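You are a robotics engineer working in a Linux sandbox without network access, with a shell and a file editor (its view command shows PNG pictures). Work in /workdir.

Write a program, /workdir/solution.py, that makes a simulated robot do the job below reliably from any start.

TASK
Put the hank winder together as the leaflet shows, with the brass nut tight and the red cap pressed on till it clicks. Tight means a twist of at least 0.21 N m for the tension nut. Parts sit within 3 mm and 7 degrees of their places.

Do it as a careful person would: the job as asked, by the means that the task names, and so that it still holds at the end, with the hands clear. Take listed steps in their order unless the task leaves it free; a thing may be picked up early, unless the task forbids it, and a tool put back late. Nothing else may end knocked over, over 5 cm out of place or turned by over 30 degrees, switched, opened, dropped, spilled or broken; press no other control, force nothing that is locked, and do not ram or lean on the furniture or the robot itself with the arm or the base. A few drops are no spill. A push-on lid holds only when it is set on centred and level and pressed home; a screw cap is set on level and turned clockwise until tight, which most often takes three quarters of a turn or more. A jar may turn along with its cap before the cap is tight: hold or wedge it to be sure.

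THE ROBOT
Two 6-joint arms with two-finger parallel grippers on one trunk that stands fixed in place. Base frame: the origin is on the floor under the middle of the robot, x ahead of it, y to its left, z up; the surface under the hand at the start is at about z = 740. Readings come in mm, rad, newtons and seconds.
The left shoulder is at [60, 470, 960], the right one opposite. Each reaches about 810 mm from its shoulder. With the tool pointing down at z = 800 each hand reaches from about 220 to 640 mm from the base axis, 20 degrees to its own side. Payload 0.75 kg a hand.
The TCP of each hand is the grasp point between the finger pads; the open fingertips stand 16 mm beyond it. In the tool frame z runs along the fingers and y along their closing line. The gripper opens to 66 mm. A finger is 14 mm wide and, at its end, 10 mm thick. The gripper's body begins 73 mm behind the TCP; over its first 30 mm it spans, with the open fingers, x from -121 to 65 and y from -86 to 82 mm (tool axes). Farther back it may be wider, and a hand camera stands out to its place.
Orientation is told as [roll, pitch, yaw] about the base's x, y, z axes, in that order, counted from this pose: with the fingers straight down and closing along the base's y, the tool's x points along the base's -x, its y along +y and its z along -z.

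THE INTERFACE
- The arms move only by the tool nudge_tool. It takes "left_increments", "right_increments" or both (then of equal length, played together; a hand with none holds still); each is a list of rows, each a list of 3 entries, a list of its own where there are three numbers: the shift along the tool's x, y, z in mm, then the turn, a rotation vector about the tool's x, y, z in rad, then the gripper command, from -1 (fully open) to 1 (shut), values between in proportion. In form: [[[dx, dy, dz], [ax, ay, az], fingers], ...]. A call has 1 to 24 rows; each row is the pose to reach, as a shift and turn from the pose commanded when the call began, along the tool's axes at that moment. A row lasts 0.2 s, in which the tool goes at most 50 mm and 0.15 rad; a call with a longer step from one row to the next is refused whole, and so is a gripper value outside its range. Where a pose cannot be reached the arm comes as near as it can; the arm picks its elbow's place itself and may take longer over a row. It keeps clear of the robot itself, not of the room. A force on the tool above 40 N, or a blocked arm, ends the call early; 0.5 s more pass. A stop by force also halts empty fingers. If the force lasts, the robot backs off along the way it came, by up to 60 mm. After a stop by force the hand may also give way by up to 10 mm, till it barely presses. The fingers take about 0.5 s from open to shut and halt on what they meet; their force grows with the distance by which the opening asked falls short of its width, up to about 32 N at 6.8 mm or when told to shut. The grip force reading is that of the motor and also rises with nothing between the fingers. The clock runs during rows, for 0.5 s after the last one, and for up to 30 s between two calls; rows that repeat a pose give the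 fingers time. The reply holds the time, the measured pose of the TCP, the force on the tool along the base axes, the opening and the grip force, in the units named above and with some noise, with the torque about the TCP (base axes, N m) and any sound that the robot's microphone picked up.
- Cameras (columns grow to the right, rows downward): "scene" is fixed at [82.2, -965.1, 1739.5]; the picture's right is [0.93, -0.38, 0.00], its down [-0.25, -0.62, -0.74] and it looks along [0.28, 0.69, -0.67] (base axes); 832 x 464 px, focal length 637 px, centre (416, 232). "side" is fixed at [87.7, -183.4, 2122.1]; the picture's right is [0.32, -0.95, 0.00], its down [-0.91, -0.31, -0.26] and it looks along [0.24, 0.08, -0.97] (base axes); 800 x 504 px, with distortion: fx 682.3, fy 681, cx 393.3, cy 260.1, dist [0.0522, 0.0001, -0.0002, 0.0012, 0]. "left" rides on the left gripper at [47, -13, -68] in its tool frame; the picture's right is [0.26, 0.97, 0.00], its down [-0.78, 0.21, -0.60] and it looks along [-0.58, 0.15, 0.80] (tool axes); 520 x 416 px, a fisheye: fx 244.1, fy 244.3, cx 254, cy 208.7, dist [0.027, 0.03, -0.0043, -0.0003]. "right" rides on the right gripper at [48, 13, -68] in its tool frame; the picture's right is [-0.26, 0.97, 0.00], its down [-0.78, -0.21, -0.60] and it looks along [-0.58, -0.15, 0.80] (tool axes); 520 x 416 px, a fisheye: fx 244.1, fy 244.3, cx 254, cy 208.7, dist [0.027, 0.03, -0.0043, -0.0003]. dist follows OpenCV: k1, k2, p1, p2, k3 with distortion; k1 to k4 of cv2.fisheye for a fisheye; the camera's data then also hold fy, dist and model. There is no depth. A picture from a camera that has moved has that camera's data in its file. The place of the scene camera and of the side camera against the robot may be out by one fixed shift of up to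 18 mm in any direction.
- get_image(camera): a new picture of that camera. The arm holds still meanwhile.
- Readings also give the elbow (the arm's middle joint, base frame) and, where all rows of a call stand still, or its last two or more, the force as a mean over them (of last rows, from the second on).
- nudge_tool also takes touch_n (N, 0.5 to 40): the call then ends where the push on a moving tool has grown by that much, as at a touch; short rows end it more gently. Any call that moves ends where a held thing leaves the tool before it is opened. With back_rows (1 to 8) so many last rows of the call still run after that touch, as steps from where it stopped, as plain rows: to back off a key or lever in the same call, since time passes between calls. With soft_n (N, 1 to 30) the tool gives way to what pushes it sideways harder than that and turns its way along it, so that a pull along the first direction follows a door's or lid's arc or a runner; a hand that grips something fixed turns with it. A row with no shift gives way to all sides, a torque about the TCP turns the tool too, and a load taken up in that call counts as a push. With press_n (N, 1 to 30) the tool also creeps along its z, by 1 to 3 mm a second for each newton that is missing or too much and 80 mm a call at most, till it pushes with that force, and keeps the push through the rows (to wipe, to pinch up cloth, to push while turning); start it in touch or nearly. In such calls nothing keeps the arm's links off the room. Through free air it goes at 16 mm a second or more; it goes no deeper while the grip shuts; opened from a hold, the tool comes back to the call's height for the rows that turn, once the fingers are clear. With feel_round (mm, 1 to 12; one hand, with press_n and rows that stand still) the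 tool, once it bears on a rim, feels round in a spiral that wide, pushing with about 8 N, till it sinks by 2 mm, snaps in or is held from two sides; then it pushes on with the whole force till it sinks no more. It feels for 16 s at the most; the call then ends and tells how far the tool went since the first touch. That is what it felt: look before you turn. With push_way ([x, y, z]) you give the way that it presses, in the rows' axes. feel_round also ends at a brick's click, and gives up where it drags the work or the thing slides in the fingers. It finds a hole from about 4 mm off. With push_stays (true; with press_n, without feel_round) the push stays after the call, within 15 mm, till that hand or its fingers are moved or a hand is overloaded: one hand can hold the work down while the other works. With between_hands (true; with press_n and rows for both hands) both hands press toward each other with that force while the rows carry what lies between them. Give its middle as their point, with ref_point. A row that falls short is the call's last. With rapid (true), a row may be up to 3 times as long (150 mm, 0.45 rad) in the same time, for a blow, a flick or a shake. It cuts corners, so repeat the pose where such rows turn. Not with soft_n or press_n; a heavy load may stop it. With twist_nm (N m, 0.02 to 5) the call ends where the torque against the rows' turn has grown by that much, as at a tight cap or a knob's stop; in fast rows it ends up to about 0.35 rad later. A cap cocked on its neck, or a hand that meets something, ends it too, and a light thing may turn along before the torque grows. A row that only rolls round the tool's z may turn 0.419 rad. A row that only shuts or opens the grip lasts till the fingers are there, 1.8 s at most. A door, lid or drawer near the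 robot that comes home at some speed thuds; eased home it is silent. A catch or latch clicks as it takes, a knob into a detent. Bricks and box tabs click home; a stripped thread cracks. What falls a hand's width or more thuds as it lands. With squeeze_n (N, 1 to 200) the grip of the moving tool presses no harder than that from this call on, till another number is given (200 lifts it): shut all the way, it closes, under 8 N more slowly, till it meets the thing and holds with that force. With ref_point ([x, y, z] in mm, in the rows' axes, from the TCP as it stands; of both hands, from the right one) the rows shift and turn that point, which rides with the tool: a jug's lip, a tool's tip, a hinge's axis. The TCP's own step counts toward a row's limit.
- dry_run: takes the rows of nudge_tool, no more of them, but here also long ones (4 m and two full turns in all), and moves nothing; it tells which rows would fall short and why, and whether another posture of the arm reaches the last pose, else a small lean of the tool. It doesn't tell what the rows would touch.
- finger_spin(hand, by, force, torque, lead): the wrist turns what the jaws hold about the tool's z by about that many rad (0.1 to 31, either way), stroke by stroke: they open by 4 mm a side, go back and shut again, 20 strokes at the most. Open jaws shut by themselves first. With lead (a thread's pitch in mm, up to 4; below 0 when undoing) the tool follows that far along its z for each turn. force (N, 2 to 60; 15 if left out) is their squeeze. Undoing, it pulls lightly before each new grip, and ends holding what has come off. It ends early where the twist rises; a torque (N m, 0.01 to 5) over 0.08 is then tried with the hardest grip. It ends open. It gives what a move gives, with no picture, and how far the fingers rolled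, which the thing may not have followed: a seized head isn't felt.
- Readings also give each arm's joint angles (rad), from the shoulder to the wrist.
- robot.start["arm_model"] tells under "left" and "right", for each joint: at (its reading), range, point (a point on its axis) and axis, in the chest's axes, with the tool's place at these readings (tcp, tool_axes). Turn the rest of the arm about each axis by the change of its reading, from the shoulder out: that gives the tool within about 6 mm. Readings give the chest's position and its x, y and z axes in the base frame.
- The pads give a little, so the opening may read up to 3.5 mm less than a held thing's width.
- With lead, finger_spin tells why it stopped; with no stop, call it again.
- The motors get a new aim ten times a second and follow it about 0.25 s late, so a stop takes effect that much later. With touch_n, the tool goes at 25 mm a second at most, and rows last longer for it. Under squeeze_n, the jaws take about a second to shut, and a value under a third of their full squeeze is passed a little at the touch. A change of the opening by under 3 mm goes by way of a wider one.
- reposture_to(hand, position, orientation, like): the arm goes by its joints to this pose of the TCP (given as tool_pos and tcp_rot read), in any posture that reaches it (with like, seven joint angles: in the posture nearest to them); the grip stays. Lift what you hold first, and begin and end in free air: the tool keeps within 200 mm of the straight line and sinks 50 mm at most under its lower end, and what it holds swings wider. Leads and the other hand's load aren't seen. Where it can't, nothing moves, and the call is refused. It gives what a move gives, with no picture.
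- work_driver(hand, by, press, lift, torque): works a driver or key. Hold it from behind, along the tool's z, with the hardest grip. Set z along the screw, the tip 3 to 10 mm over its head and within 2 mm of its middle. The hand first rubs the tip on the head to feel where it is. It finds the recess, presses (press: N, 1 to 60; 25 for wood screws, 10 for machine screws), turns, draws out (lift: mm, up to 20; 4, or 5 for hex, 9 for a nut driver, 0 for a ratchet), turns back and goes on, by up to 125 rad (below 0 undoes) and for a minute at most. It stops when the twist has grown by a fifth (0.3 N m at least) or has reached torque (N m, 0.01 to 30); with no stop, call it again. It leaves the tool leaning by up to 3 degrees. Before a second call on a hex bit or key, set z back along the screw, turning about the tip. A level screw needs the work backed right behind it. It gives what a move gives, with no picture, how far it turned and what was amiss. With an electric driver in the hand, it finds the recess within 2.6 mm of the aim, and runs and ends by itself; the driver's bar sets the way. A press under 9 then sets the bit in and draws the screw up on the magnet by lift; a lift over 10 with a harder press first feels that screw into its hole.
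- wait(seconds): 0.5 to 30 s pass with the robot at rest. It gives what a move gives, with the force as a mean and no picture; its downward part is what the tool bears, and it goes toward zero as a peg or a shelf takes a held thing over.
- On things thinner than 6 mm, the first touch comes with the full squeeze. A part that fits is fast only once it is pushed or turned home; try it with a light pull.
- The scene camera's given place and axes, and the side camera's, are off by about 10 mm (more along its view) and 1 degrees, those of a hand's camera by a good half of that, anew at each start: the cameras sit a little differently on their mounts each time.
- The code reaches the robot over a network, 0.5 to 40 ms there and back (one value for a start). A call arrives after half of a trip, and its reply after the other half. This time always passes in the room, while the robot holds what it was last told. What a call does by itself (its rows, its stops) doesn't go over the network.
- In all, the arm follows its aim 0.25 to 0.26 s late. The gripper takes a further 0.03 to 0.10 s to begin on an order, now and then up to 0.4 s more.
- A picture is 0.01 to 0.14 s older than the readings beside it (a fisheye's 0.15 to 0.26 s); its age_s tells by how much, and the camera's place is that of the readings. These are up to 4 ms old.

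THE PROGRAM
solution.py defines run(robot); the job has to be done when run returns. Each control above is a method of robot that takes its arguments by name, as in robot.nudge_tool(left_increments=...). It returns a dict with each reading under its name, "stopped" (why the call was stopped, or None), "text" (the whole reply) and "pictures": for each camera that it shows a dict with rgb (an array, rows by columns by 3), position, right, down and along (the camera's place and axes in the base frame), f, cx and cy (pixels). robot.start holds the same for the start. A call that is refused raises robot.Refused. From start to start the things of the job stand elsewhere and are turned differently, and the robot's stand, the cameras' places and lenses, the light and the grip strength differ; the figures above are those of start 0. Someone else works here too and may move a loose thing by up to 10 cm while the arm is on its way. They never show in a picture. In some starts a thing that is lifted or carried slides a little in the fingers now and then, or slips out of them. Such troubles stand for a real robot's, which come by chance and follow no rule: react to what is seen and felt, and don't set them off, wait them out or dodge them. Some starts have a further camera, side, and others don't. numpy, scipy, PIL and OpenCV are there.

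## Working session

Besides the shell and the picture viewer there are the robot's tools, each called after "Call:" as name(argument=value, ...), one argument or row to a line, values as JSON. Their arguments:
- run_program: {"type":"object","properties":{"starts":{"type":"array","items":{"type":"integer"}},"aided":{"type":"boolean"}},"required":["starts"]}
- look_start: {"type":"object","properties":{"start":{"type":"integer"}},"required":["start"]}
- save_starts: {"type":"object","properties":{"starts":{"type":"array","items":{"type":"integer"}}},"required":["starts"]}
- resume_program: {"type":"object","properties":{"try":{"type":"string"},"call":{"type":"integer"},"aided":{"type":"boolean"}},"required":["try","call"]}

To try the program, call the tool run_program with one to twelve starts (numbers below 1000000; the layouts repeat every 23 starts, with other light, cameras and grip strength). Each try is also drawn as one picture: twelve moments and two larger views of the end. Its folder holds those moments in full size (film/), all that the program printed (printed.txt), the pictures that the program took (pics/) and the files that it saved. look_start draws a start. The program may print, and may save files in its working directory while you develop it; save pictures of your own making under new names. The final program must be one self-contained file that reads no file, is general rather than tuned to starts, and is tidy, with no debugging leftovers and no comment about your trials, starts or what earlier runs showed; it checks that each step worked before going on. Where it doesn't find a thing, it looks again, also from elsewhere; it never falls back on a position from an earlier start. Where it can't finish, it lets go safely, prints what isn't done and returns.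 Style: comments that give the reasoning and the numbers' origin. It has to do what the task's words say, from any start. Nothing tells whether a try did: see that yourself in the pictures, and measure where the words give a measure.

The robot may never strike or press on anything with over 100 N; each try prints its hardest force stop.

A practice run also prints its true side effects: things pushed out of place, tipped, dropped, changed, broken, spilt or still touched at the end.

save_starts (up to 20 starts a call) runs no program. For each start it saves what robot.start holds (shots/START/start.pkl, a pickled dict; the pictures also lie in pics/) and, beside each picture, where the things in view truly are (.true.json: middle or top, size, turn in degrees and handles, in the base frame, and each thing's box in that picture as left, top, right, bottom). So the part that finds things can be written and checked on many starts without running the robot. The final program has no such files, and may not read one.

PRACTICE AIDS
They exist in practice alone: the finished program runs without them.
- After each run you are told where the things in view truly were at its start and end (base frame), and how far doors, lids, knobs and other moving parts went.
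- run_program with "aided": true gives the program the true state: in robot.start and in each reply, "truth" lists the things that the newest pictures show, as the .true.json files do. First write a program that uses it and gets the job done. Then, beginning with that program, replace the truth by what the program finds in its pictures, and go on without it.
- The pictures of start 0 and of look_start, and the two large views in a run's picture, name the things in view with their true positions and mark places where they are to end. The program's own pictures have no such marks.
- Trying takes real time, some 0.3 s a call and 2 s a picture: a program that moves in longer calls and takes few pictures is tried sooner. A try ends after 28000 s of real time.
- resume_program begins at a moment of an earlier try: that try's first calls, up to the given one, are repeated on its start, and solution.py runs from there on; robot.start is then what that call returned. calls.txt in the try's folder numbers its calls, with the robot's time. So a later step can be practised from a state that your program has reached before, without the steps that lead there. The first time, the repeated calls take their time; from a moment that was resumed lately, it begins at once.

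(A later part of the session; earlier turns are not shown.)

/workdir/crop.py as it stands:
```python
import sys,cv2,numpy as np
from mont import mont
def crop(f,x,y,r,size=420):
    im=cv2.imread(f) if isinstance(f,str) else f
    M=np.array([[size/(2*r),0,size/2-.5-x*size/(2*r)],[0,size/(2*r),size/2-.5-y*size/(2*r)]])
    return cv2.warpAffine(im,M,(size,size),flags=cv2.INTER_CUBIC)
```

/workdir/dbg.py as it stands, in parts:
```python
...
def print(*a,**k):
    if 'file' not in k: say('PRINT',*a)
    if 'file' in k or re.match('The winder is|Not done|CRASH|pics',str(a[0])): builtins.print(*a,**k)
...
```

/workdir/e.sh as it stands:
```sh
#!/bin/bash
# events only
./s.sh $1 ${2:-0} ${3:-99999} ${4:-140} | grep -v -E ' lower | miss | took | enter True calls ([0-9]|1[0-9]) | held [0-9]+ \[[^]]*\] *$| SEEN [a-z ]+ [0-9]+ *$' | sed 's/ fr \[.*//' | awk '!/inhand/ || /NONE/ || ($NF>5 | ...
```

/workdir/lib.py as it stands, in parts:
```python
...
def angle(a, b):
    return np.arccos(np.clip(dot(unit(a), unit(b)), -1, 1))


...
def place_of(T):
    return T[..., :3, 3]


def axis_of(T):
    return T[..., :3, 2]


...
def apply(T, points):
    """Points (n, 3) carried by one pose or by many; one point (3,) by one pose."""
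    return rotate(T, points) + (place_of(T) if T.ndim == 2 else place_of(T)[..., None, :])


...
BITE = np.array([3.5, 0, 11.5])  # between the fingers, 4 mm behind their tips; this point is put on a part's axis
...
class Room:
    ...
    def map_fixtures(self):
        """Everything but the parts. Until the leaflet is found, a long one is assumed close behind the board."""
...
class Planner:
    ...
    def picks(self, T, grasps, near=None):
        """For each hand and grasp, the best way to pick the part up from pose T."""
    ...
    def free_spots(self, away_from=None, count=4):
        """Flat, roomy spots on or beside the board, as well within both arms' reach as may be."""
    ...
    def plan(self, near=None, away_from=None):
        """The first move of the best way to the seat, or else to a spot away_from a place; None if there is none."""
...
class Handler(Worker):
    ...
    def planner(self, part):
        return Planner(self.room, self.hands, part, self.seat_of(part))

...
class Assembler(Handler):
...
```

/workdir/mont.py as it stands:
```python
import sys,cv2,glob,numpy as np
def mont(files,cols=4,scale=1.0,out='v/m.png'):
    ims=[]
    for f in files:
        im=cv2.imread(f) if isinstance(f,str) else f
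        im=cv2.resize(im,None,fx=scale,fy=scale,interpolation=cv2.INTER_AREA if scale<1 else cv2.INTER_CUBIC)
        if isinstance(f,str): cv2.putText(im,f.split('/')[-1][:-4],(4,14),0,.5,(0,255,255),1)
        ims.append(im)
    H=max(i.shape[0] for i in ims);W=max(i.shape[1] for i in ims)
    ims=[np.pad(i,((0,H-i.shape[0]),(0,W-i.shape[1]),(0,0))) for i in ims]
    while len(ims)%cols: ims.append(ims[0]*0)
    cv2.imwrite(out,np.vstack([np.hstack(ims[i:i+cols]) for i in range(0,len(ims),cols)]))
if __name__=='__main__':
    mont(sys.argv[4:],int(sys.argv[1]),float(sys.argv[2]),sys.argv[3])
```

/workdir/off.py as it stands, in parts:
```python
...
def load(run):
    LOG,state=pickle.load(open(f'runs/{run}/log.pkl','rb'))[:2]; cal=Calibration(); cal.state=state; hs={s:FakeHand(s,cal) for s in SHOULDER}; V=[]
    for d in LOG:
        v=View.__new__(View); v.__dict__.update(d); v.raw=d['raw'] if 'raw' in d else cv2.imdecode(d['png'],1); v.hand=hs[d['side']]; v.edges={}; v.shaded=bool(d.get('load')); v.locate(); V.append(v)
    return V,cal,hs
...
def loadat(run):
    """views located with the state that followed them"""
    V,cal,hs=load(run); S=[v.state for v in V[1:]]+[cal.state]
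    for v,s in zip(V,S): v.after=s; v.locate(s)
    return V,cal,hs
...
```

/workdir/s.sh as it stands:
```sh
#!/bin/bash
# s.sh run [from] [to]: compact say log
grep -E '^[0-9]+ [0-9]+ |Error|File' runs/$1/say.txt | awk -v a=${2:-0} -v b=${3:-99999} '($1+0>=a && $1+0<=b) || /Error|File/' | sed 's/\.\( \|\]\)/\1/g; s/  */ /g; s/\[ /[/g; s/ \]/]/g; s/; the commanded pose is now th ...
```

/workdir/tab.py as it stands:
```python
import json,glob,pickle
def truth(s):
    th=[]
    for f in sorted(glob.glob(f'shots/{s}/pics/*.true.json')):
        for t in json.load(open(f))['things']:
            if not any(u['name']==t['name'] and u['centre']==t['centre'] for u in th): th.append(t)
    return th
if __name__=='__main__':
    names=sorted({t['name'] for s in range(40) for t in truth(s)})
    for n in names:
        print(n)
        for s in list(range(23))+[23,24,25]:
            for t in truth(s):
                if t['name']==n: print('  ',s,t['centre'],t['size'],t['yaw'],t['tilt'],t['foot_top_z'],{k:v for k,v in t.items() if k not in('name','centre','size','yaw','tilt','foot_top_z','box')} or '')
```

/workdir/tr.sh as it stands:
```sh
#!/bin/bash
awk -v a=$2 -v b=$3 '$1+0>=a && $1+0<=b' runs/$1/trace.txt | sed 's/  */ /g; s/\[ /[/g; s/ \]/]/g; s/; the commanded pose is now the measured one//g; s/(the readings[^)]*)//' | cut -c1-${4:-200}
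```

```bash
cd /workdir && for s in 11 21 22; do echo "== $s"; ./e.sh 018_start$s | head -90; done
```

```text
== 11
4 8 plates [463.4 -4.1 0.1 471.7 -364.2 0.1]
82 197 survey 19 leaflet [686.8 -80.1 740] missing []
87 215 MOVE 19 cork washer [495 -111.3 755] tilt 0 r lean -0 z 6 cost 0.5 final
132 277 MOVE 23 spool [448 140.5 769.5] tilt 0 l lean -0 z 20 cost 2.0 relay tilt 0
140 289 ! l 8 : the held thing left the tool
140 289 PRINT The spool: it is not between the fingers.
145 301 plates [472.7 -1.5 0 464.6 -361.3 0]
153 318 search 27 ['spool [455.7 145.2 767] tilt 21']
160 335 MOVE 28 spool [447.5 140.8 769.5] tilt 0 l lean 35 z 20 cost 3.7 relay tilt 0
192 400 MOVE 31 spool [484.7 -90.2 769.5] tilt 0 r lean -0 z 20 cost 0.0 final
226 440 enter True calls 22
245 470 MOVE 35 cone [351.8 96 757.2] tilt 0 l lean -0 z 6 cost 2.0 relay tilt 0
267 500 ! l heard: thud, thud, thud
276 517 MOVE 38 cone [349 11.5 757] tilt 0 r lean -0 z 6 cost 0.0 final
312 564 MOVE 42 nut [322.8 -172.8 751.8] tilt 12 r lean 5 z 11 cost 0.1 final
394 716 ! r 7 : the torque grew by the amount asked
414 735 screw True [8, 8, 6, 6, 14, 14, 9, 9, 13, 13, 2, 2, 12, 12, 'T', 21, 23, 11, 13, 14, 29, 41, 42, 46, 49, '=0.41 w 30.6 29.9']
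424 753 search 51 ['line guide [562.9 -123.2 775] tilt 0']
424 753 PRINT The line guide: not where it was: line guide.
428 761 plates [475.4 4.3 -0 464.6 -361 0]
431 766 MOVE 52 line guide [563.2 -122.4 775] tilt 0 r lean -15 z 30 cost 0.9 final
471 822 MOVE 56 bush [340.7 199.9 754.1] tilt 0 l lean -0 z 13 cost 2.0 relay tilt 0
500 868 MOVE 59 bush [351.3 5 763] tilt 0 r lean -0 z 13 cost 0.0 final
550 940 search 66 ['winding arm [488.5 2.3 764.9] tilt 5']
550 940 PRINT The winding arm: not where it was: winding arm.
555 954 plates [475 3 -0 464.6 -361.7 0]
558 960 MOVE 67 winding arm [488.4 2.2 764.9] tilt 6 r lean -25 z 7 cost 2.5 final
596 1010 arm 0.2 [-0.1 0.4 0.1]
601 1026 MOVE 71 red cap [642.9 -148.6 750] tilt 0 r lean 25 z 7 cost 2.6 final
630 1068 ! r heard: snap
631 1069 press 2 True [-0 -0.1 2.7]
639 1081 MOVE 74 peg [555.6 -216.1 773.7] tilt 0 r lean -0 z 23 cost 0.0 final
652 1102 arm 0.1 [-0.3 -0.2 0]
671 1122 arm -1.7 [-0.1 -0.2 0]
749 1278 search 100 ['peg NONE']
749 1278 PRINT The peg: not where it was: peg.
754 1294 plates [475 3.1 -0 464.9 -361.4 0]
835 1475 search 122 ['peg NONE']
847 1502 on winder 125 peg NONE
919 1646 search 146 ['peg NONE']
931 1671 on winder 149 peg NONE
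931 1671 PRINT Not done: the peg could not be found Not on the winder: peg.
933 1680 PRINT pics 149 cpu 63 mem 662 fitted 9
== 21
4 6 plates [483.1 87.1 -0 462.6 -271.5 -0]
136 306 search 36 ['peg [382 -72.8 782.6] tilt 0']
136 306 survey 36 leaflet [746.3 -96.4 740] missing []
141 321 MOVE 36 cork washer [400.3 -27.5 755] tilt 0 r lean -0 z 6 cost 1.0 final
175 359 enter True calls 23
196 395 MOVE 40 spool [360.9 279.3 767.4] tilt 16 l lean -15 z 20 cost 2.6 relay tilt 0
227 448 MOVE 43 spool [418.6 -17.1 769.4] tilt 0 r lean -5 z 20 cost 0.1 final
266 506 MOVE 47 cone [434.7 271.1 755.8] tilt 27 l lean 5 z 6 cost 2.5 relay tilt 0
295 556 MOVE 50 cone [347.1 16 757.3] tilt 0 r lean -0 z 6 cost 0.0 final
336 617 MOVE 54 nut [322.9 169.6 754.6] tilt 44 l lean 10 z 11 cost 2.6 relay tilt 0
375 690 search 60 ['peg [375.2 -138.3 749.2] tilt 84']
375 690 PRINT The nut: not where it was: peg.
379 698 plates [473.3 94.7 -0 460.3 -266 -0]
382 704 MOVE 61 nut [348.3 7.1 758.5] tilt 0 r lean -0 z 11 cost 0.0 final
405 731 inhand 63 [-0.7 -0.1 0.7] tilt -0.5 err [1.1 0.4 -0.8]
470 869 ! r 5 : the torque grew by the amount asked
488 888 screw True [2, 2, 3, 3, 11, 11, 4, 4, 6, 6, 11, 11, 9, 9, 16, 16, 'T', 28, 45, 53, 56, 50, '=0.46 w 30.2 30.8']
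491 894 MOVE 67 line guide [561 -29.7 775] tilt 0 r lean 35 z 30 cost 3.1 relay tilt 0
527 957 search 73 ['line guide [356.6 -39.8 775] tilt 0']
527 957 PRINT The line guide: not where it was: line guide.
531 965 plates [473.2 94.6 -0 460.4 -265.6 -0]
534 971 MOVE 74 line guide [356.4 -39.6 775] tilt 0 r lean -0 z 30 cost 0.0 final
628 1072 enter False calls 79
658 1108 plates [473.3 94.7 -0 460.5 -265.4 -0]
662 1118 MOVE 80 bush [397.3 68.4 763] tilt 0 r lean 15 z 13 cost 1.5 final
698 1170 PRINT The winding arm: no way to take hold of it at [639 50 748].
701 1176 plates [473.3 94.7 -0 460.5 -265.3 -0]
710 1196 search 87 ['winding arm [638.3 49.7 748.5] tilt 0']
710 1196 PRINT The winding arm: no way to take hold of it at [638 50 748].
715 1209 plates [473.2 94.6 -0 460.3 -265.8 -0]
724 1229 search 90 ['winding arm [638.4 49.8 748.4] tilt 0']
724 1229 PRINT The winding arm: no way to take hold of it at [638 50 748].
729 1242 plates [473.1 94.6 -0 460.4 -265.5 -0]
738 1262 search 93 ['winding arm [638.3 49.7 748.3] tilt 0']
738 1262 PRINT The winding arm: no way to take hold of it at [638 50 748].
743 1275 plates [473 94.7 -0 460.3 -265.4 -0]
752 1295 search 96 ['winding arm [638.3 49.7 748.5] tilt 0']
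752 1295 PRINT The winding arm: no way to take hold of it at [638 50 748].
757 1308 plates [473.1 94.5 -0 460.3 -265.9 -0]
766 1328 search 99 ['winding arm [638.1 49.7 748.5] tilt 0']
766 1328 PRINT The winding arm: no way to take hold of it at [638 50 748].
771 1343 plates [473.1 94.7 -0 460.1 -265.3 -0]
780 1362 search 102 ['winding arm [638.2 49.7 748.3] tilt 0']
780 1362 PRINT The winding arm: no way to take hold of it at [638 50 748].
785 1376 plates [473.1 94.9 -0 460.5 -265.3 0]
794 1397 search 105 ['winding arm [638.2 49.7 748.4] tilt 0']
794 1397 PRINT The winding arm: no way to take hold of it at [638 50 748].
799 1412 plates [473.2 94.7 -0 460.5 -265.7 0]
808 1432 search 108 ['winding arm [637.9 49.6 748.5] tilt 0']
808 1432 PRINT The winding arm: no way to take hold of it at [638 50 748].
813 1447 plates [473.1 94.9 -0 460.3 -265.3 -0]
822 1468 search 111 ['winding arm [637.8 49.7 748.4] tilt 0']
822 1468 PRINT The winding arm: no way to take hold of it at [638 50 748].
827 1482 plates [473.2 94.7 -0 460.6 -265.4 0]
836 1503 search 114 ['winding arm [638.1 49.7 748.3] tilt 0']
836 1503 PRINT The winding arm: no way to take hold of it at [638 50 748].
841 1518 plates [473.3 94.6 -0 460.3 -265.7 0]
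850 1537 search 117 ['winding arm [638.2 49.6 748.3] tilt 0']
850 1537 PRINT The winding arm: no way to take hold of it at [638 50 748].
855 1551 plates [473 95 -0 460.1 -265.2 0]
855 1551 PRINT Not done: the winding arm could not be found Not on the winder: winding arm, red cap, peg, peg.
856 1555 PRINT pics 118 cpu 49 mem 305 fitted 6
== 22
4 6 plates [472 37.6 0 470.3 -322.5 0]
82 200 survey 19 leaflet [729.9 -275.6 740] missing []
88 225 MOVE 19 cork washer [321.3 -78.8 752.2] tilt 19 r lean -0 z 6 cost 0.6 final
137 298 MOVE 24 spool [605.2 222.2 766.3] tilt 14 l lean -15 z 20 cost 3.0 relay tilt 0
169 351 MOVE 27 spool [354.8 32.4 769.5] tilt 0 r lean -5 z 20 cost 0.1 final
211 410 MOVE 31 cone [393.8 187 757.3] tilt 0 l lean -0 z 6 cost 2.0 relay tilt 0
239 455 MOVE 34 cone [347.7 0.2 757.3] tilt 0 r lean -0 z 6 cost 0.0 final
278 501 enter True calls 30
294 522 MOVE 38 nut [434.7 -37.2 758.8] tilt 0 r lean -0 z 11 cost 0.1 final
399 720 screw True [3, 3, 3, 3, -6, -6, 6, 6, 8, 8, 11, 11, 5, 5, 8, 8, 12, 12, 12, 12, 20, 'T', 19, 27, 27, 29, 45, 53, 46, '=0.40 w 30.2 3
402 724 MOVE 44 line guide [560.8 -85.9 775] tilt 0 r lean 20 z 30 cost 1.7 final
437 774 enter True calls 21
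459 812 search 51 ['bush [310.4 181.4 753.2] tilt 90']
459 812 PRINT The bush: not where it was: bush.
464 827 plates [471.7 40.1 -0 458.2 -320 -0]
475 853 search 55 ['bush [310.4 181.4 753.2] tilt 90']
475 853 PRINT The bush: not where it was: bush.
480 868 plates [471.7 40.2 -0 458.3 -319.8 -0]
491 893 search 59 ['bush [310.1 181.6 752.9] tilt 92']
491 893 PRINT The bush: not where it was: bush.
496 908 plates [471.9 40.1 -0 458.3 -320.2 -0]
507 934 search 63 ['bush [310.2 181.6 753] tilt 91']
507 934 PRINT The bush: not where it was: bush.
512 949 plates [471.7 39.9 -0 458.3 -320.2 -0]
523 976 search 67 ['bush [310.2 181.5 753.1] tilt 92']
523 976 PRINT The bush: not where it was: bush.
528 991 plates [471.7 40 -0 458 -320.3 -0]
539 1016 search 71 ['bush [310.2 181.4 753.6] tilt 88']
539 1016 PRINT The bush: not where it was: bush.
544 1032 plates [471.8 40.1 -0 458.3 -319.9 -0]
555 1057 search 75 ['bush [310.5 181.5 753.2] tilt 90']
555 1057 PRINT The bush: not where it was: bush.
560 1072 plates [472 40 -0 458.5 -319.9 -0]
571 1098 search 79 ['bush [310.2 181.5 753.2] tilt 92']
571 1098 PRINT The bush: not where it was: bush.
576 1113 plates [471.9 39.9 -0 458.3 -320.4 -0]
587 1139 search 83 ['bush [310.1 181.5 753.6] tilt 88']
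587 1139 PRINT The bush: not where it was: bush.
592 1154 plates [472.2 40.1 -0 458.6 -319.8 -0]
603 1180 search 87 ['bush [310.4 181.4 753.2] tilt 89']
603 1180 PRINT The bush: not where it was: bush.
608 1195 plates [471.8 40 -0 458.4 -320.2 -0]
619 1221 search 91 ['bush [310.3 181.5 752.9] tilt 91']
619 1221 PRINT The bush: not where it was: bush.
624 1236 plates [472 39.8 -0 458.6 -320.5 -0]
635 1261 search 95 ['bush [310.3 181.4 752.7] tilt 89']
635 1261 PRINT The bush: not where it was: bush.
640 1276 plates [472.2 39.8 -0 458.6 -320.1 -0]
640 1276 PRINT Not done: the bush could not be put on Not on the winder: bush, winding arm, red cap, peg, peg.
641 1280 PRINT pics 96 cpu 47 mem 303 fitted 5
```

```bash
cd /workdir && cat off.py t27.py t28.py t11.py t15.py t23.py t24.py
```

```text
import pickle,sys
import lib
from lib import *
from mont import mont
from crop import crop
from calv import grid as drawgrid
np.set_printoptions(precision=2,suppress=True,linewidth=170)
class FakeHand:
    def __init__(s,side,cal): s.load=None; s.side=side; s.calibration=cal; s.casts=[]; s.slots=slice(0,15) if side=='left' else slice(15,30)
    tool_at=Hand.tool_at; joints_for=Hand.joints_for
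def load(run):
    LOG,state=pickle.load(open(f'runs/{run}/log.pkl','rb'))[:2]; cal=Calibration(); cal.state=state; hs={s:FakeHand(s,cal) for s in SHOULDER}; V=[]
    for d in LOG:
        v=View.__new__(View); v.__dict__.update(d); v.raw=d['raw'] if 'raw' in d else cv2.imdecode(d['png'],1); v.hand=hs[d['side']]; v.edges={}; v.shaded=bool(d.get('load')); v.locate(); V.append(v)
    return V,cal,hs
def plane(v,T,u,w,ur,wr,k,gamma=.6,step=10):
    U,W=np.meshgrid(np.arange(*ur,1/k),np.arange(wr[1],wr[0],-1/k)); P=apply(T,(U[...,None]*u+W[...,None]*w).reshape(-1,3)).reshape(U.shape+(3,))
    im=sample(v.raw,v.project(P))[...,::-1]; im=(255*(im/255.)**gamma).astype(np.uint8)
    return drawgrid(im,ur[0],-wr[1],k,step,ysign=-1)
from tab import truth
def gauge(cal,s):
    th={t['name']:t for t in truth(s)}; b=th['winder parts board']
    return BOARD.pose(cal.state)@inv(pose((b['yaw']+90)*DEG*Z,(*b['centre'][:2],0)))
def loadold(s):
    fn=f'v/old{s}.pkl'
    import os
    if not os.path.exists(fn):
        log,pics=pickle.load(open(f'runs/006_start{s}/log.pkl','rb')); cal=Calibration(); hs={k:FakeHand(k,cal) for k in SHOULDER}; W=[]; found=False
        for p in [p for p in pics if p['cam']=='right']+[p for p in pics if p['cam']=='left']:
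            h=hs[p['cam']]; h.q=inverse(h.side,read_pose(p['state'],h.side)); h.width=p['state'][h.side+'_width']; v=View(h,p); v.balance(); W.append(v)
            if not found: found=cal.find_plates(v)
            if found and h.width>60: cal.add(v,True)
        os.makedirs(f'runs/old_start{s}',exist_ok=True)
        pickle.dump(([dict({k:getattr(v,k) for k in('q','width','raw','focal','centre','dist','read_mount','white')},side=v.hand.side,tag='') for v in W if v.width>60],cal.state),open(f'runs/old_start{s}/log.pkl','wb')); open(fn,'w')
    return load(f'old_start{s}')
NAMES={'cork drag washer':WASHER,'feed spool':SPOOL,'tension cone':CONE,'line guide':GUIDE,'arm bush':BUSH,'winding arm':ARM,'hank peg':PEG,'tension nut':NUT,'spindle cap':CAP}
def overlay(v,shape,T,size=200,r=None,text=''):
    c=apply(T,shape.middle); uv=v.project(c); r=244/norm(v.eye-c)*(r or max(shape.radius,shape.height/2)*1.35+8); im=crop(v.raw[...,::-1].copy(),*uv,r,size)
    e=shape.edges; eye=apply(inv(T),v.eye); a,b=(dot(eye-e[:,:3],e[:,k:k+3])>.05*norm(eye-shape.middle)*(e[:,15]>0) for k in(6,9)); m=((a!=b)|a&(e[:,15]>0))&shape.unhidden(e[:,:3],eye)
    W=apply(T,e[m,:3]); U=v.project(W)
    for u,ok in zip((U-uv)*size/(2*r)+size/2-.5,v.shows(W)): cv2.circle(im,(int(u[0]*16),int(u[1]*16)),12,(255,0,255) if ok else (0,128,0),-1,cv2.LINE_AA,4)
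    cv2.putText(im,text,(2,12),0,.42,(0,255,255)); return im
def best_views(V,c,n=3):
    W=sorted([v for v in V if v.clear(v.project(c+15*np.vstack([np.eye(3),-np.eye(3)]))).all()],key=lambda v:norm(v.eye-c)); out=[]
    for v in W:
        if len(out)<n and all(angle(v.eye-c,w.eye-c)>.3 for w in out): out.append(v)
    return out
def getrun(s): return load(f'008_start{s}') if s in(0,22) else loadold(s)
import glob as _g
def getrun(s):
    r=[f.split('/')[1] for f in sorted(_g.glob(f'runs/*_start{s}/log.pkl')) if not f.startswith(('runs/old','runs/00') ) or f.startswith(('runs/008','runs/009'))]
    for run in r[::-1]:
        try:
            o=load(run)
            if len(o[0])>=15: return o
        except Exception: pass
    return loadold(s)
def loadat(run):
    """views located with the state that followed them"""
    V,cal,hs=load(run); S=[v.state for v in V[1:]]+[cal.state]
    for v,s in zip(V,S): v.after=s; v.locate(s)
    return V,cal,hs
SH={s.name:s for s in NAMES.values()}
def inhand(v):
    name,gt,T0=v.load; shape=SH[name]
    G=np.array([at(BITE+sh)@about(Y,t*DEG)@at(-BITE)@inv(gt) for sh in [(0,0,0)]+[(x,0,z) for x in(-4,4) for z in(-4,4)] for t in(0,-12,12,-28,28)])
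    return shape,Fit(shape,[v],v.tool@G,(4,3,2,1.2,.8),(6,.5,6,.015,.3,.015),v.tool)
from off import *
import glob,re,sys,os
# every "not where it was": how far had it really moved?
for f in sorted(sum((glob.glob(f'runs/{r}_start*/say.txt') for r in sys.argv[1:]),[])):
    run=f.split('/')[1]
    if not os.path.exists(f'runs/{run}/log.pkl'): continue
    L=open(f).read().split('\n'); LOG=None
    for i,l in enumerate(L):
        if 'not where it was' in l:
            LOG=LOG or pickle.load(open(f'runs/{run}/log.pkl','rb'))[0]; names=l.split('was: ')[1].rstrip('.').split(', ')
            n=int(re.search(r'search (\d+)',L[i-1])[1]); R=Room(Calibration())
            for k,p in enumerate(R.parts):
                if p.shape.name in names:
                    m=next((m for m in range(n-1,0,-1) if LOG[m]['parts'][k][0] is not None),None)
                    if m is None or n-m>25 or n>=len(LOG) or LOG[n]['parts'][k][0] is None or m==n-1: continue
                    a,b=LOG[m]['parts'][k][0],LOG[n]['parts'][k][0]; b=aligned(p.shape,b,a); d=apply(b,p.shape.middle)-apply(a,p.shape.middle)
                    print(run,k,p.shape.name,'view',m,'moved',d.round(0),'turn %.0f'%np.degrees(norm(turn_of(b@inv(a)))),'FALSE' if norm(d)<8 else '')
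from off import *
import sys
# t28.py run:idx:view  the failed confirmation; pose as found afterwards
ims=[]
for a in sys.argv[1:]:
    run,idx,n=a.split(':'); V,cal,hs=loadat(run); idx=int(idx); n=int(n); shape=Room(cal).parts[idx].shape; v=V[n]; cal.state=v.after
    T=next(w.parts[idx][0] for w in V[n+1:] if w.parts[idx][0] is not None); T0=v.parts[idx][0]
    f=Fit(shape,[v],T[None],(1.5,1.2),(0.3,0.3,0.3,0.01,0.01,0.01)); f0=Fit(shape,[v],T0[None],(1.5,1.2),(0.3,0.3,0.3,0.01,0.01,0.01))
    print(a,'q %.2f s %.0f edges %.0f paint %.0f | before q %.2f s %.0f'%(f.quality,f.score,f.edges,paint_score(shape,f.pose[None],v)[0],f0.quality,f0.score))
    ims.append(overlay(v,shape,T,300,text=f'{run[4:]} {n}'))
mont(ims,4)
from off import *
import sys
# t11.py run idx views: overlay of part idx's pose as known after each view
ims=[]
for a in sys.argv[1:]:
    run,idx,ns=a.split(':'); V,cal,hs=loadat(run); idx=int(idx); shape=Room(cal).parts[idx].shape
    for n in map(int,ns.split(',')):
        v=V[n]; T=V[n+1].parts[idx][0] if n+1<len(V) else None
        if T is None: T=next(w.parts[idx][0] for w in V[n::-1] if w.parts[idx][0] is not None)
        ims.append(overlay(v,shape,T,300,text=f'{run[4:]} {n}'))
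mont(ims,4)
from off import *
import sys
# t15.py run:views  raw pictures
ims=[];cache={}
for a in sys.argv[1:]:
    run,ns=a.split(':')
    if run not in cache: cache[run]=loadat(run)
    for n in map(int,ns.split(',')):
        im=cache[run][0][n].raw[...,::-1].copy(); cv2.putText(im,f'{run[4:]} {n}',(2,14),0,.5,(0,255,255)); ims.append(im)
mont(ims,3)
from off import *
import sys
# t23.py run x y z shape views: crops round a spot
run=sys.argv[1]; c=np.array(eval(sys.argv[2]),float); shape=eval(sys.argv[3]); V,cal,hs=loadat(run); ns=eval(sys.argv[4]); ims=[]
r0=float(sys.argv[5]) if len(sys.argv)>5 else max(shape.radius,shape.height/2)*1.35+15
for n in ns:
    v=V[n]; uv=v.project(c)
    if not v.clear(uv[None])[0] or norm(v.eye-c)>330: continue
    im=crop(v.raw[...,::-1].copy(),*uv,244/norm(v.eye-c)*r0,240); cv2.putText(im,f'{n} {norm(v.eye-c):.0f}',(2,12),0,.42,(0,255,255)); ims.append(im)
mont(ims[:15],5)
from off import *
import sys
# t24.py run shape spot first last: why is a part not found
run=sys.argv[1]; shape=eval(sys.argv[2]); c=np.array(eval(sys.argv[3]),float); a,b=int(sys.argv[4]),int(sys.argv[5])
V,cal,hs=load(run); EX=pickle.load(open(f'runs/{run}/log.pkl','rb'))[2]; room=Room(cal); cal.state=V[min(b,len(V)-1)].state; V=V[a:b]
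for v in V: v.locate()
if 'room' in EX: room.leaflet,room.near_edge,room.left_edge=EX['room']
else: room.leaflet=find_leaflet(V); room.near_edge,room.left_edge=find_table(V,place_of(room.board))
room.map_fixtures(); print('edges',room.near_edge,room.left_edge)
f0=Room.fit
def fit(s,shape,views,g):
    f=f0(s,shape,views,g); print(' cand',apply(g[0],shape.middle).round(),'->',apply(f.pose,shape.middle).round(),'tilt %.0f q %.2f s %.0f'%(np.degrees(angle(axis_of(f.pose),Z)),f.quality,f.score),[V.index(v)+a for v in views]); return f
Room.fit=fit
P=[p for p in room.parts if p.shape is shape]; room.find(P,V)
print('at truth'); room.fit(shape,telling_views(V,c+12*Z),resting_poses(shape,c))
test=paleness if shape.paints[0] is PALE else shape.paints[0]
for h in (9,22,28,40): print(h,votes(V,c+h*Z+grid((-9,0,9),(-9,0,9),[0]),[test],room.on_table)[0])
```

```bash
cd /workdir && ./tr.sh 018_start11 128 278 190 | cut -c1-190 | awk 'NR<22 || NR>95'; python - <<'E'
from off import *
V,cal,hs=loadat('018_start11')
R=Room(cal)
for n in (19,27,31,35,38):
    print(n,[ (p.shape.name[:4],apply(T,p.shape.middle).round().tolist()) for p,(T,f) in zip(R.parts,V[n].parts) if T is not None and not f])
E
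```

```text
129 270.6 r 21 [275.5 -474.2 1032.7] F [1.9 0.5 -7.8] w 65.5 q [-0.03 -0.47 2.11 0.01 1.51 -0.07] 
130 275.7 l 23 [445. 139.5 822.] F [2.3 -1. 4.9] w 66.0 q [0.69 0.71 1.3 0.06 1.16 0.04] 
131 276.8 r 0 {'seconds': 0.5} [276. -474.9 1034.3] F [5. 0.6 -3.4] w 65.5 q [-0.03 -0.47 2.11 0.01 1.51 -0.07] 
133 278.7 l 5 [448. 137.4 814.6] F [4.4 -2.8 4.8] w 66.0 q [0.69 0.72 1.31 0.06 1.12 0.05] 
134 280.4 l 6 [448.4 139.1 802.9] F [4.3 -4.3 5.1] w 66.0 q [0.68 0.74 1.31 0.06 1.1 0.04] 
135 282.2 l 6 [448.2 139.4 789.] F [2. -1. 6.] w 66.0 q [0.68 0.76 1.32 0.06 1.07 0.04] 
136 283.1 l 2 [447.8 138.5 785.] F [5.1 -3.6 3.6] w 66.0 q [0.69 0.77 1.32 0.06 1.06 0.04] 
137 284.0 l 2 [448. 139.2 783.4] F [-11.9 8.2 3.6] w 66.0 q [0.69 0.77 1.32 0.06 1.06 0.05] 
138 285.0 l 2 [447.6 139.5 781.7] F [-8.2 7.3 3.8] w 66.0 q [0.69 0.78 1.32 0.06 1.06 0.05] 
139 286.1 l 3 {'squeeze_n': 200} [447.6 139.4 781.7] F [-8.9 8.3 3.8] w 55.4 q [0.69 0.78 1.32 0.06 1.06 0.05] 
140 289.1 l 8 [447.3 137.8 813.8] F [-1.4 0.1 -0.1] w 0.0 q [0.69 0.73 1.3 0.06 1.13 0.05] stopped in row 8 (left hand): the held thing left the tool
141 290.6 l 3 [447.7 138.3 813.8] F [1.3 -1. 0.2] w 66.3 q [0.69 0.73 1.3 0.06 1.13 0.05] 
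142 296.0 l 24 [279.9 463. 1032.1] F [2.3 -2. -8.2] w 66.3 q [-0.04 -0.46 2.11 0.08 1.49 0.03] 
143 300.1 r 18 [398.8 -123.1 1041.8] F [-14.6 -14.7 -8.1] w 65.5 q [0.79 0.49 0.93 0.01 1.75 0.76] 
144 301.1 r 0 {'seconds': 0.5} [398.8 -123. 1041.8] F [-8.7 -10.2 -4.2] w 65.5 q [0.79 0.49 0.93 0.01 1.75 0.76] 
146 305.5 r 18 [276.8 -475. 1031.7] F [11.3 1.6 2.9] w 65.5 q [-0.04 -0.46 2.11 0.01 1.5 -0.07] 
147 309.8 l 19 [445.1 138.9 874.4] F [-16.2 13.9 -0.7] w 66.3 q [0.69 0.63 1.25 0.06 1.27 0.24] 
148 310.8 r 0 {'seconds': 0.5} [275.9 -475.2 1031.] F [9.1 0.5 1.1] w 65.5 q [-0.04 -0.46 2.11 0.01 1.5 -0.07] 
150 316.2 l 24 [475. 153.3 877.5] F [-21. 12.5 -1.] w 66.3 q [0.55 0.77 1.02 0.28 1.48 -1.44] 
151 317.3 l 3 [477.3 152.4 879.] F [-22.4 12.5 -2.4] w 66.3 q [0.54 0.79 0.99 0.3 1.51 -1.52] 
152 318.4 r 0 {'seconds': 0.5} [274.8 -475.3 1030.9] F [6.2 0.1 0.1] w 65.5 q [-0.04 -0.46 2.12 0.01 1.51 -0.07] 
234 451.4 r 2 [463.6 -249.6 797.3] F [-3. -1.5 9.6] w 54.3 q [0.49 0.62 1.55 0.01 1.01 -0.08] 
235 452.4 r 0 {'seconds': 0.5} [463.6 -249.6 797.2] F [-3.8 -2.9 9.4] w 54.3 q [0.49 0.63 1.55 0.01 1.01 -0.08] 
237 454.7 r 3 [464.3 -248.9 796.2] F [-1.1 -1.9 3.7] w 65.7 q [0.49 0.63 1.55 0.02 1.01 -0.08] 
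238 457.1 r 9 [466.1 -249.2 848.1] F [-1.3 0. -8.3] w 65.7 q [0.49 0.53 1.52 0.02 1.12 -0.09] 
239 458.2 r 3 [466.4 -249.1 848.6] F [0.4 1.4 -8.5] w 65.7 q [0.49 0.53 1.52 0.02 1.12 -0.09] 
240 459.2 r 0 {'seconds': 0.5} [466.4 -249.1 849.2] F [-0.5 1.2 -6.8] w 65.7 q [0.49 0.53 1.52 0.02 1.12 -0.09] 
242 463.9 r 17 [275.9 -472.4 1035.1] F [2.9 1.3 -5.1] w 65.7 q [-0.01 -0.47 2.1 0. 1.51 -0.06] 
243 469.2 l 24 [350.2 96.9 799.9] F [2.8 -4.5 4.7] w 66.0 q [0.89 0.64 1.52 0.06 1.01 0.61] 
244 470.2 r 0 {'seconds': 0.5} [276.5 -472.6 1036.5] F [4.7 0.5 -2.9] w 65.7 q [-0.02 -0.47 2.1 0. 1.51 -0.06] 
246 472.2 l 5 [350.7 96.6 788.3] F [-3. 3.5 5.4] w 49.9 q [0.89 0.66 1.52 0.06 0.98 0.61] 
247 473.1 l 2 [353.5 95.3 787.9] F [2.9 -4. 4.9] w 49.9 q [0.89 0.66 1.52 0.05 0.96 0.62] 
248 474.1 l 2 [351.8 95.7 787.5] F [-1.7 2.1 3.4] w 49.9 q [0.89 0.66 1.52 0.06 0.97 0.61] 
249 475.8 l 6 [352.2 95.4 777.1] F [2. -2. 5.4] w 49.9 q [0.89 0.68 1.52 0.06 0.94 0.61] 
250 476.7 l 2 [352.1 95.8 773.8] F [1.8 -2.3 5.5] w 49.9 q [0.89 0.69 1.52 0.06 0.94 0.61] 
251 477.7 l 2 [352.2 95.8 772.1] F [1.6 -1.8 5.] w 49.9 q [0.89 0.69 1.53 0.06 0.93 0.61] 
252 478.6 l 2 [351.7 96.6 769.1] F [-2.7 3.1 5.] w 49.9 q [0.89 0.7 1.53 0.06 0.93 0.61] 
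253 479.5 l 2 [351.7 96.6 766.8] F [-2.7 2.8 5.3] w 49.9 q [0.89 0.7 1.53 0.06 0.93 0.61] 
254 480.7 l 3 {'squeeze_n': 200} [352.2 95.8 766.6] F [-6. 6. 3.9] w 34.7 q [0.89 0.7 1.53 0.07 0.92 0.61] 
255 482.8 l 8 [352.8 95.2 796.7] F [0.8 -0.3 -8.8] w 34.7 q [0.89 0.65 1.52 0.06 0.99 0.61] 
256 487.4 l 20 [345.7 7.6 790.2] F [-0.2 -0.4 5.2] w 34.7 q [1. 0.89 1.08 0.06 1.2 0.8] 
257 488.4 r 0 {'seconds': 0.5} [276.2 -472.5 1038.] F [4.4 1.1 -1.5] w 65.7 q [-0.02 -0.47 2.1 0.01 1.51 -0.06] 
259 490.7 l 6 [348.5 7.2 775.1] F [-9.6 14.2 4.] w 34.7 q [0.99 0.91 1.08 0.08 1.17 0.8] 
260 491.6 l 2 [346.8 7.9 772.1] F [-13.5 20.7 2.6] w 34.7 q [0.99 0.92 1.07 0.08 1.17 0.79] 
261 492.6 l 2 [345.3 7.4 769.] F [-12.8 18.7 4.3] w 34.7 q [0.99 0.93 1.07 0.08 1.17 0.79] 
262 493.5 l 2 [345.3 7.4 767.9] F [-6.4 9.7 6.2] w 34.7 q [0.99 0.93 1.07 0.08 1.17 0.8] 
263 494.4 l 2 [345.4 7.3 767.8] F [-7.7 11.6 6.6] w 34.7 q [0.99 0.93 1.07 0.08 1.17 0.8] 
264 495.4 l 2 [346.8 6.1 767.5] F [-2.6 2.6 8.8] w 34.7 q [0.99 0.93 1.07 0.08 1.16 0.8] 
265 496.3 l 2 [347. 5.8 767.3] F [5.4 -8.9 14.8] w 34.7 q [0.99 0.93 1.07 0.08 1.16 0.8] 
266 497.4 l 3 [347.4 4.9 767.5] F [-9.4 13.5 3.6] w 49.5 q [0.99 0.93 1.07 0.08 1.15 0.8] 
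267 499.6 l 8 [347. 5.4 805.4] F [-1.4 -0.3 -7.7] w 50.0 q [0.99 0.87 1.04 0.08 1.24 0.8] heard: thud, thud, thud
268 501.1 l 3 [347.7 4.9 807.3] F [6.7 -10.4 -6.2] w 65.8 q [0.99 0.87 1.04 0.08 1.24 0.8] 
269 502.1 r 0 {'seconds': 0.5} [275.8 -472.5 1038.6] F [3.3 0.3 -0.5] w 65.7 q [-0.02 -0.47 2.1 0.01 1.51 -0.06] 
271 507.7 l 24 [280.8 440.2 1023.1] F [1.4 -0.6 -8.6] w 65.8 q [0.07 -0.45 2.13 0.07 1.46 0.13] 
272 508.9 l 3 [277.9 463.3 1030.7] F [0.4 -1.9 -8.9] w 65.8 q [-0.03 -0.46 2.11 0.07 1.5 0.04] 
273 514.2 r 24 [348.4 5.1 833.6] F [-8.5 -14.9 2.4] w 65.7 q [1.02 0.9 0.9 0.01 1.39 0.05] 
274 515.5 r 4 [353.3 11.3 806.9] F [1.9 3.5 5.5] w 65.7 q [1.02 0.93 0.93 0. 1.28 0.04] 
275 516.6 r 0 {'seconds': 0.5} [353.2 11.1 806.5] F [2. 2.6 4.8] w 65.7 q [1.02 0.93 0.93 0. 1.28 0.04] 
277 518.5 r 6 [349.7 6.8 784.4] F [-6.4 -10.3 3.1] w 50.2 q [1.02 0.96 0.95 0. 1.25 0.06] 
278 519.4 r 2 [349.7 9.2 783.8] F [3.7 5. 3.9] w 50.2 q [1.03 0.96 0.95 0. 1.24 0.05] 
19 [('cork', [495.0, -111.0, 755.0]), ('spoo', [448.0, 140.0, 770.0]), ('cone', [351.0, 96.0, 757.0]), ('nut', [323.0, -173.0, 752.0]), ('line', [563.0, -125.0, 775.0]), ('bush', [340.0, 200.0, 754.0]), ('wind', [485.0, -3.0, 765.0]), ('red ', [643.0, -149.0, 751.0]), ('peg', [556.0, -216.0, 774.0]), ('peg', [618.0, 173.0, 774.0])]
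27 [('spoo', [456.0, 145.0, 767.0]), ('cone', [351.0, 96.0, 757.0]), ('nut', [323.0, -173.0, 752.0]), ('line', [563.0, -125.0, 775.0]), ('bush', [340.0, 200.0, 754.0]), ('wind', [485.0, -3.0, 765.0]), ('red ', [643.0, -149.0, 751.0]), ('peg', [556.0, -216.0, 774.0]), ('peg', [618.0, 173.0, 774.0])]
31 [('spoo', [485.0, -90.0, 771.0]), ('cone', [351.0, 96.0, 757.0]), ('nut', [323.0, -173.0, 752.0]), ('line', [563.0, -125.0, 775.0]), ('bush', [340.0, 200.0, 754.0]), ('wind', [485.0, -3.0, 765.0]), ('red ', [643.0, -149.0, 751.0]), ('peg', [556.0, -216.0, 774.0]), ('peg', [618.0, 173.0, 774.0])]
35 [('cone', [351.0, 96.0, 757.0]), ('nut', [323.0, -173.0, 752.0]), ('line', [563.0, -125.0, 775.0]), ('bush', [340.0, 200.0, 754.0]), ('wind', [485.0, -3.0, 765.0]), ('red ', [643.0, -149.0, 751.0]), ('peg', [556.0, -216.0, 774.0]), ('peg', [618.0, 173.0, 774.0])]
38 [('cone', [350.0, 11.0, 757.0]), ('nut', [323.0, -173.0, 752.0]), ('line', [563.0, -125.0, 775.0]), ('bush', [340.0, 200.0, 754.0]), ('wind', [485.0, -3.0, 765.0]), ('red ', [643.0, -149.0, 751.0]), ('peg', [556.0, -216.0, 774.0]), ('peg', [618.0, 173.0, 774.0])]
```

View /workdir/runs/018_start11/film.png

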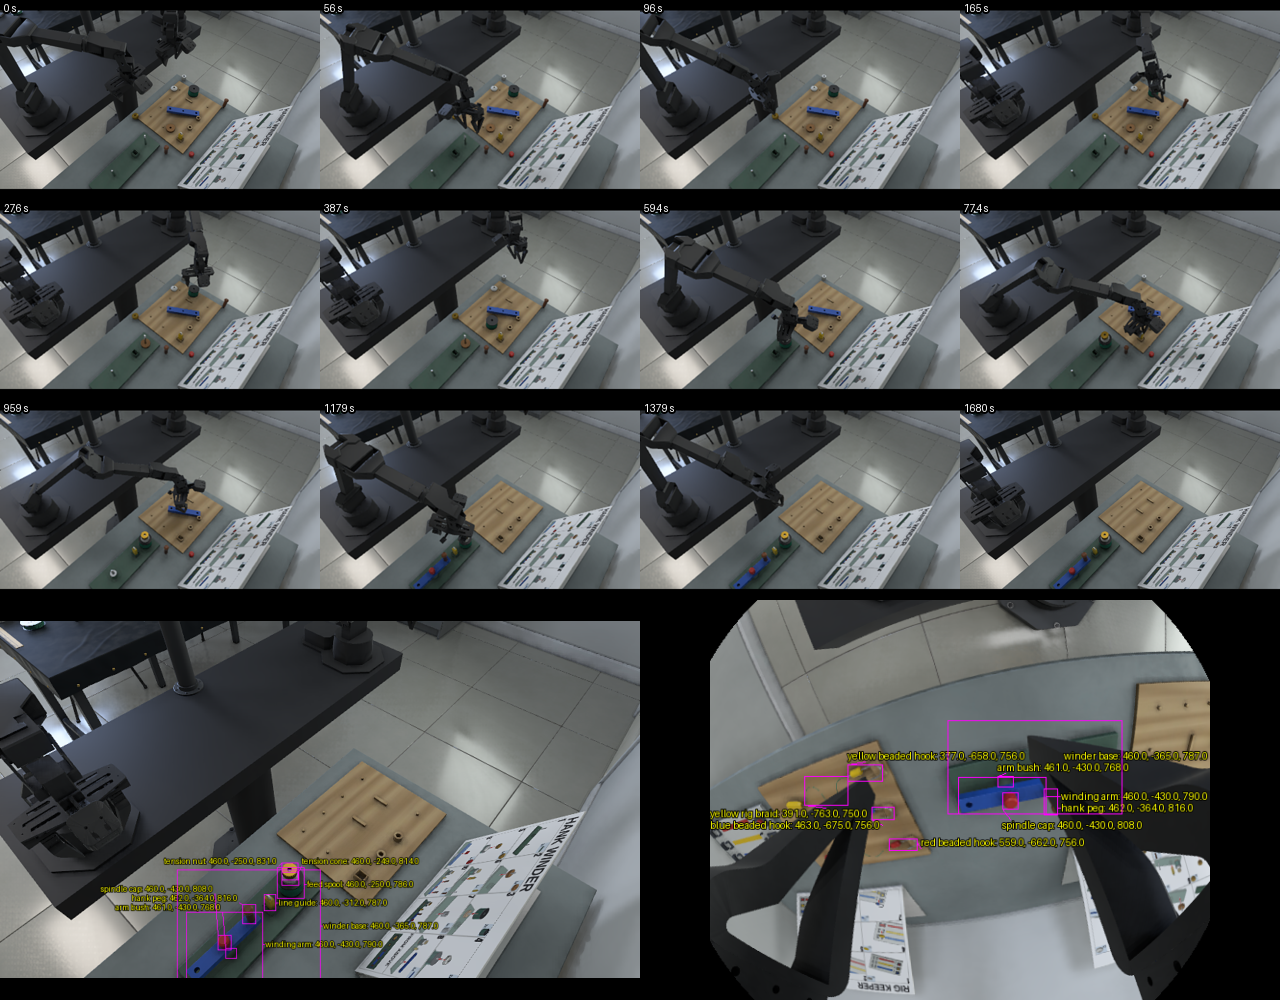

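```bash
cd /workdir && cat tab.py; python - <<'E'
from tab import truth
import numpy as np
for s in range(23):
    th=truth(s); d={}
    for t in th: d.setdefault(t['name'],[]).append(t)
    b=d['winder parts board'][0]; c=np.array(b['centre'][:2]); a=np.radians(b['yaw']+90); R=np.array([[np.cos(a),np.sin(a)],[-np.sin(a),np.cos(a)]])
    base=d['winder base'][0]['centre']
    f=lambda t:'%s z%d'%(np.round(R@(np.array(t['centre'][:2])-c)).astype(int).tolist(),t['centre'][2])
    print(s,'board',np.round(c).astype(int),round(b['yaw']+90),'pegs',[f(t) for t in d.get('hank peg',[])],'arm',[f(t)+' yaw %d'%t['yaw'] for t in d.get('winding arm',[])],'bush',[f(t) for t in d.get('arm bush',[])])
E
```

```text
import json,glob,pickle
def truth(s):
    th=[]
    for f in sorted(glob.glob(f'shots/{s}/pics/*.true.json')):
        for t in json.load(open(f))['things']:
            if not any(u['name']==t['name'] and u['centre']==t['centre'] for u in th): th.append(t)
    return th
if __name__=='__main__':
    names=sorted({t['name'] for s in range(40) for t in truth(s)})
    for n in names:
        print(n)
        for s in list(range(23))+[23,24,25]:
            for t in truth(s):
                if t['name']==n: print('  ',s,t['centre'],t['size'],t['yaw'],t['tilt'],t['foot_top_z'],{k:v for k,v in t.items() if k not in('name','centre','size','yaw','tilt','foot_top_z','box')} or '')Traceback (most recent call last):
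  File "<stdin>", line 7, in <module>
KeyError: 'winder base'
```

View /workdir/runs/018_start21/film.png

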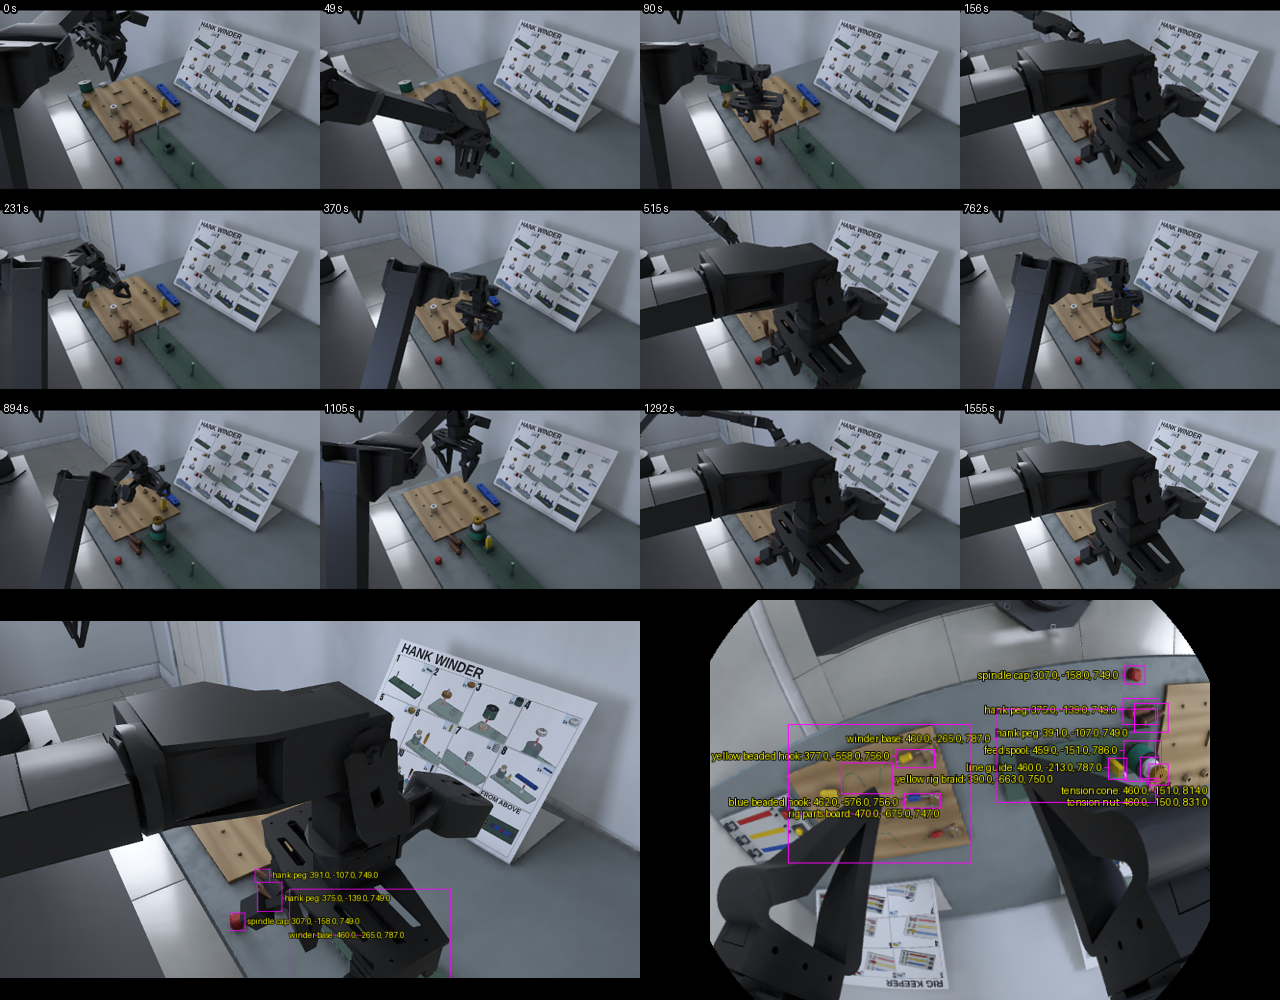

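```bash
cd /workdir && cat t2.py; cat > t30.py <<'E'
from off import *
import sys,time
def scene(run,n):
    V,cal,hs=load(run); EX=pickle.load(open(f'runs/{run}/log.pkl','rb'))[2]
    cal.state=V[n].state
    job=Assembler.__new__(Assembler); job.calibration=cal; job.room=room=Room(cal); room.leaflet,room.near_edge,room.left_edge=EX['room']
    job.hands=[hs['right'],hs['left']]; job.right,job.left=job.hands
    for h in job.hands: h.q=np.array([0,-.47,2.1,0,1.5,0])
    room.map_fixtures()
    for p,(T,f) in zip(room.parts,V[n].parts): p.pose,p.fitted=T,f
    job.nut_tight=room.parts[3].fitted
    return job,V
def show(m,shape):
    if m is None: return 'None'
    return '%s cost %.1f lean %.0f hold %s tool %s z %s'%(m.hand.side,m.cost,np.degrees(m.grasp.lean),apply(m.grasp.tool,BITE).round(),place_of(m.tool).round(),axis_of(m.tool).round(2))+(' -> %s tilt %.0f'%(place_of(m.seat.pose).round(),np.degrees(angle(axis_of(m.seat.pose),Z))) if m.seat else '')
if __name__=='__main__':
    job,V=scene(sys.argv[1],int(sys.argv[2])); p=job.room.parts[int(sys.argv[3])]
    print(p.pose, 'leaflet',job.room.leaflet, 'board',job.room.board)
    pl=job.planner(p); t=time.time(); picks=pl.picks(p.pose,pl.grasps); print(len(picks),'picks')
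    for m in picks[:12]: print(' ',show(m,p.shape))
    print(show(pl.plan(),p.shape),time.time()-t)
    print(pl.free_spots())
E
python t30.py 018_start21 83 6
```

```text
from t3 import *
for s in map(int,sys.argv[1:]):
    room,hs=getroom(s); A=Assembler.__new__(Assembler); A.room=room; A.hands=[hs['right'],hs['left']]; out=[]
    for h in A.hands: h.q=np.zeros(6)
    for p in room.parts:
        if p.pose is None: continue
        t0=time.time(); o=p.shape.name[-5:]+':'
        for k in range(5):
            m=A.planner(p).plan(); q=p
            if m is None:
                try: q,spot=A.in_the_way(p)
                except Trouble: o+='NONE'; break
                m=A.planner(q).plan(None,spot); o+='[%s]'%q.shape.name[-5:]
                if m is None: o+='NONE'; break
            o+='%s%.0f(%.1f)'%(m.hand.side[0],np.degrees(np.arctan2(-m.grasp.tool[0,2]-m.grasp.tool[1,2],-m.grasp.tool[2,2])),m.cost); q.pose=m.seat.pose
            if m.seat.final: break
            tl=np.degrees(angle(axis_of(q.pose),Z)); o+='>%d,%d/%.0f '%(*q.middle[:2],tl)
            if tl<30: q.pose=at(np.r_[q.middle[:2],apply(q.pose,q.shape.solid)[:,2].min()])@(about(Z,np.arctan2(q.pose[1,0],q.pose[0,0])))
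        p.fitted=True; out.append(o+' %.0fs'%(time.time()-t0))
    print(s,' | '.join(out),flush=True)
[[  0.11  -0.99  -0.   638.55]
 [  0.99   0.11   0.    50.11]
 [ -0.    -0.     1.   740.12]
 [  0.     0.     0.     1.  ]] leaflet [[  0.99  -0.16   0.   746.28]
 [  0.16   0.99   0.   -96.44]
 [  0.     0.     1.   740.  ]
 [  0.     0.     0.     1.  ]] board [[  1.     0.01   0.   473.31]
 [ -0.01   1.     0.    94.93]
 [  0.     0.     1.     0.  ]
 [  0.     0.     0.     1.  ]]
0 picks
None 0.022961854934692383
[array([420.31, -17.16, 749.  ]), array([428.31,  22.84, 749.  ]), array([ 340.31, -233.16,  740.  ]), array([468.31,  14.84, 749.  ])]
```

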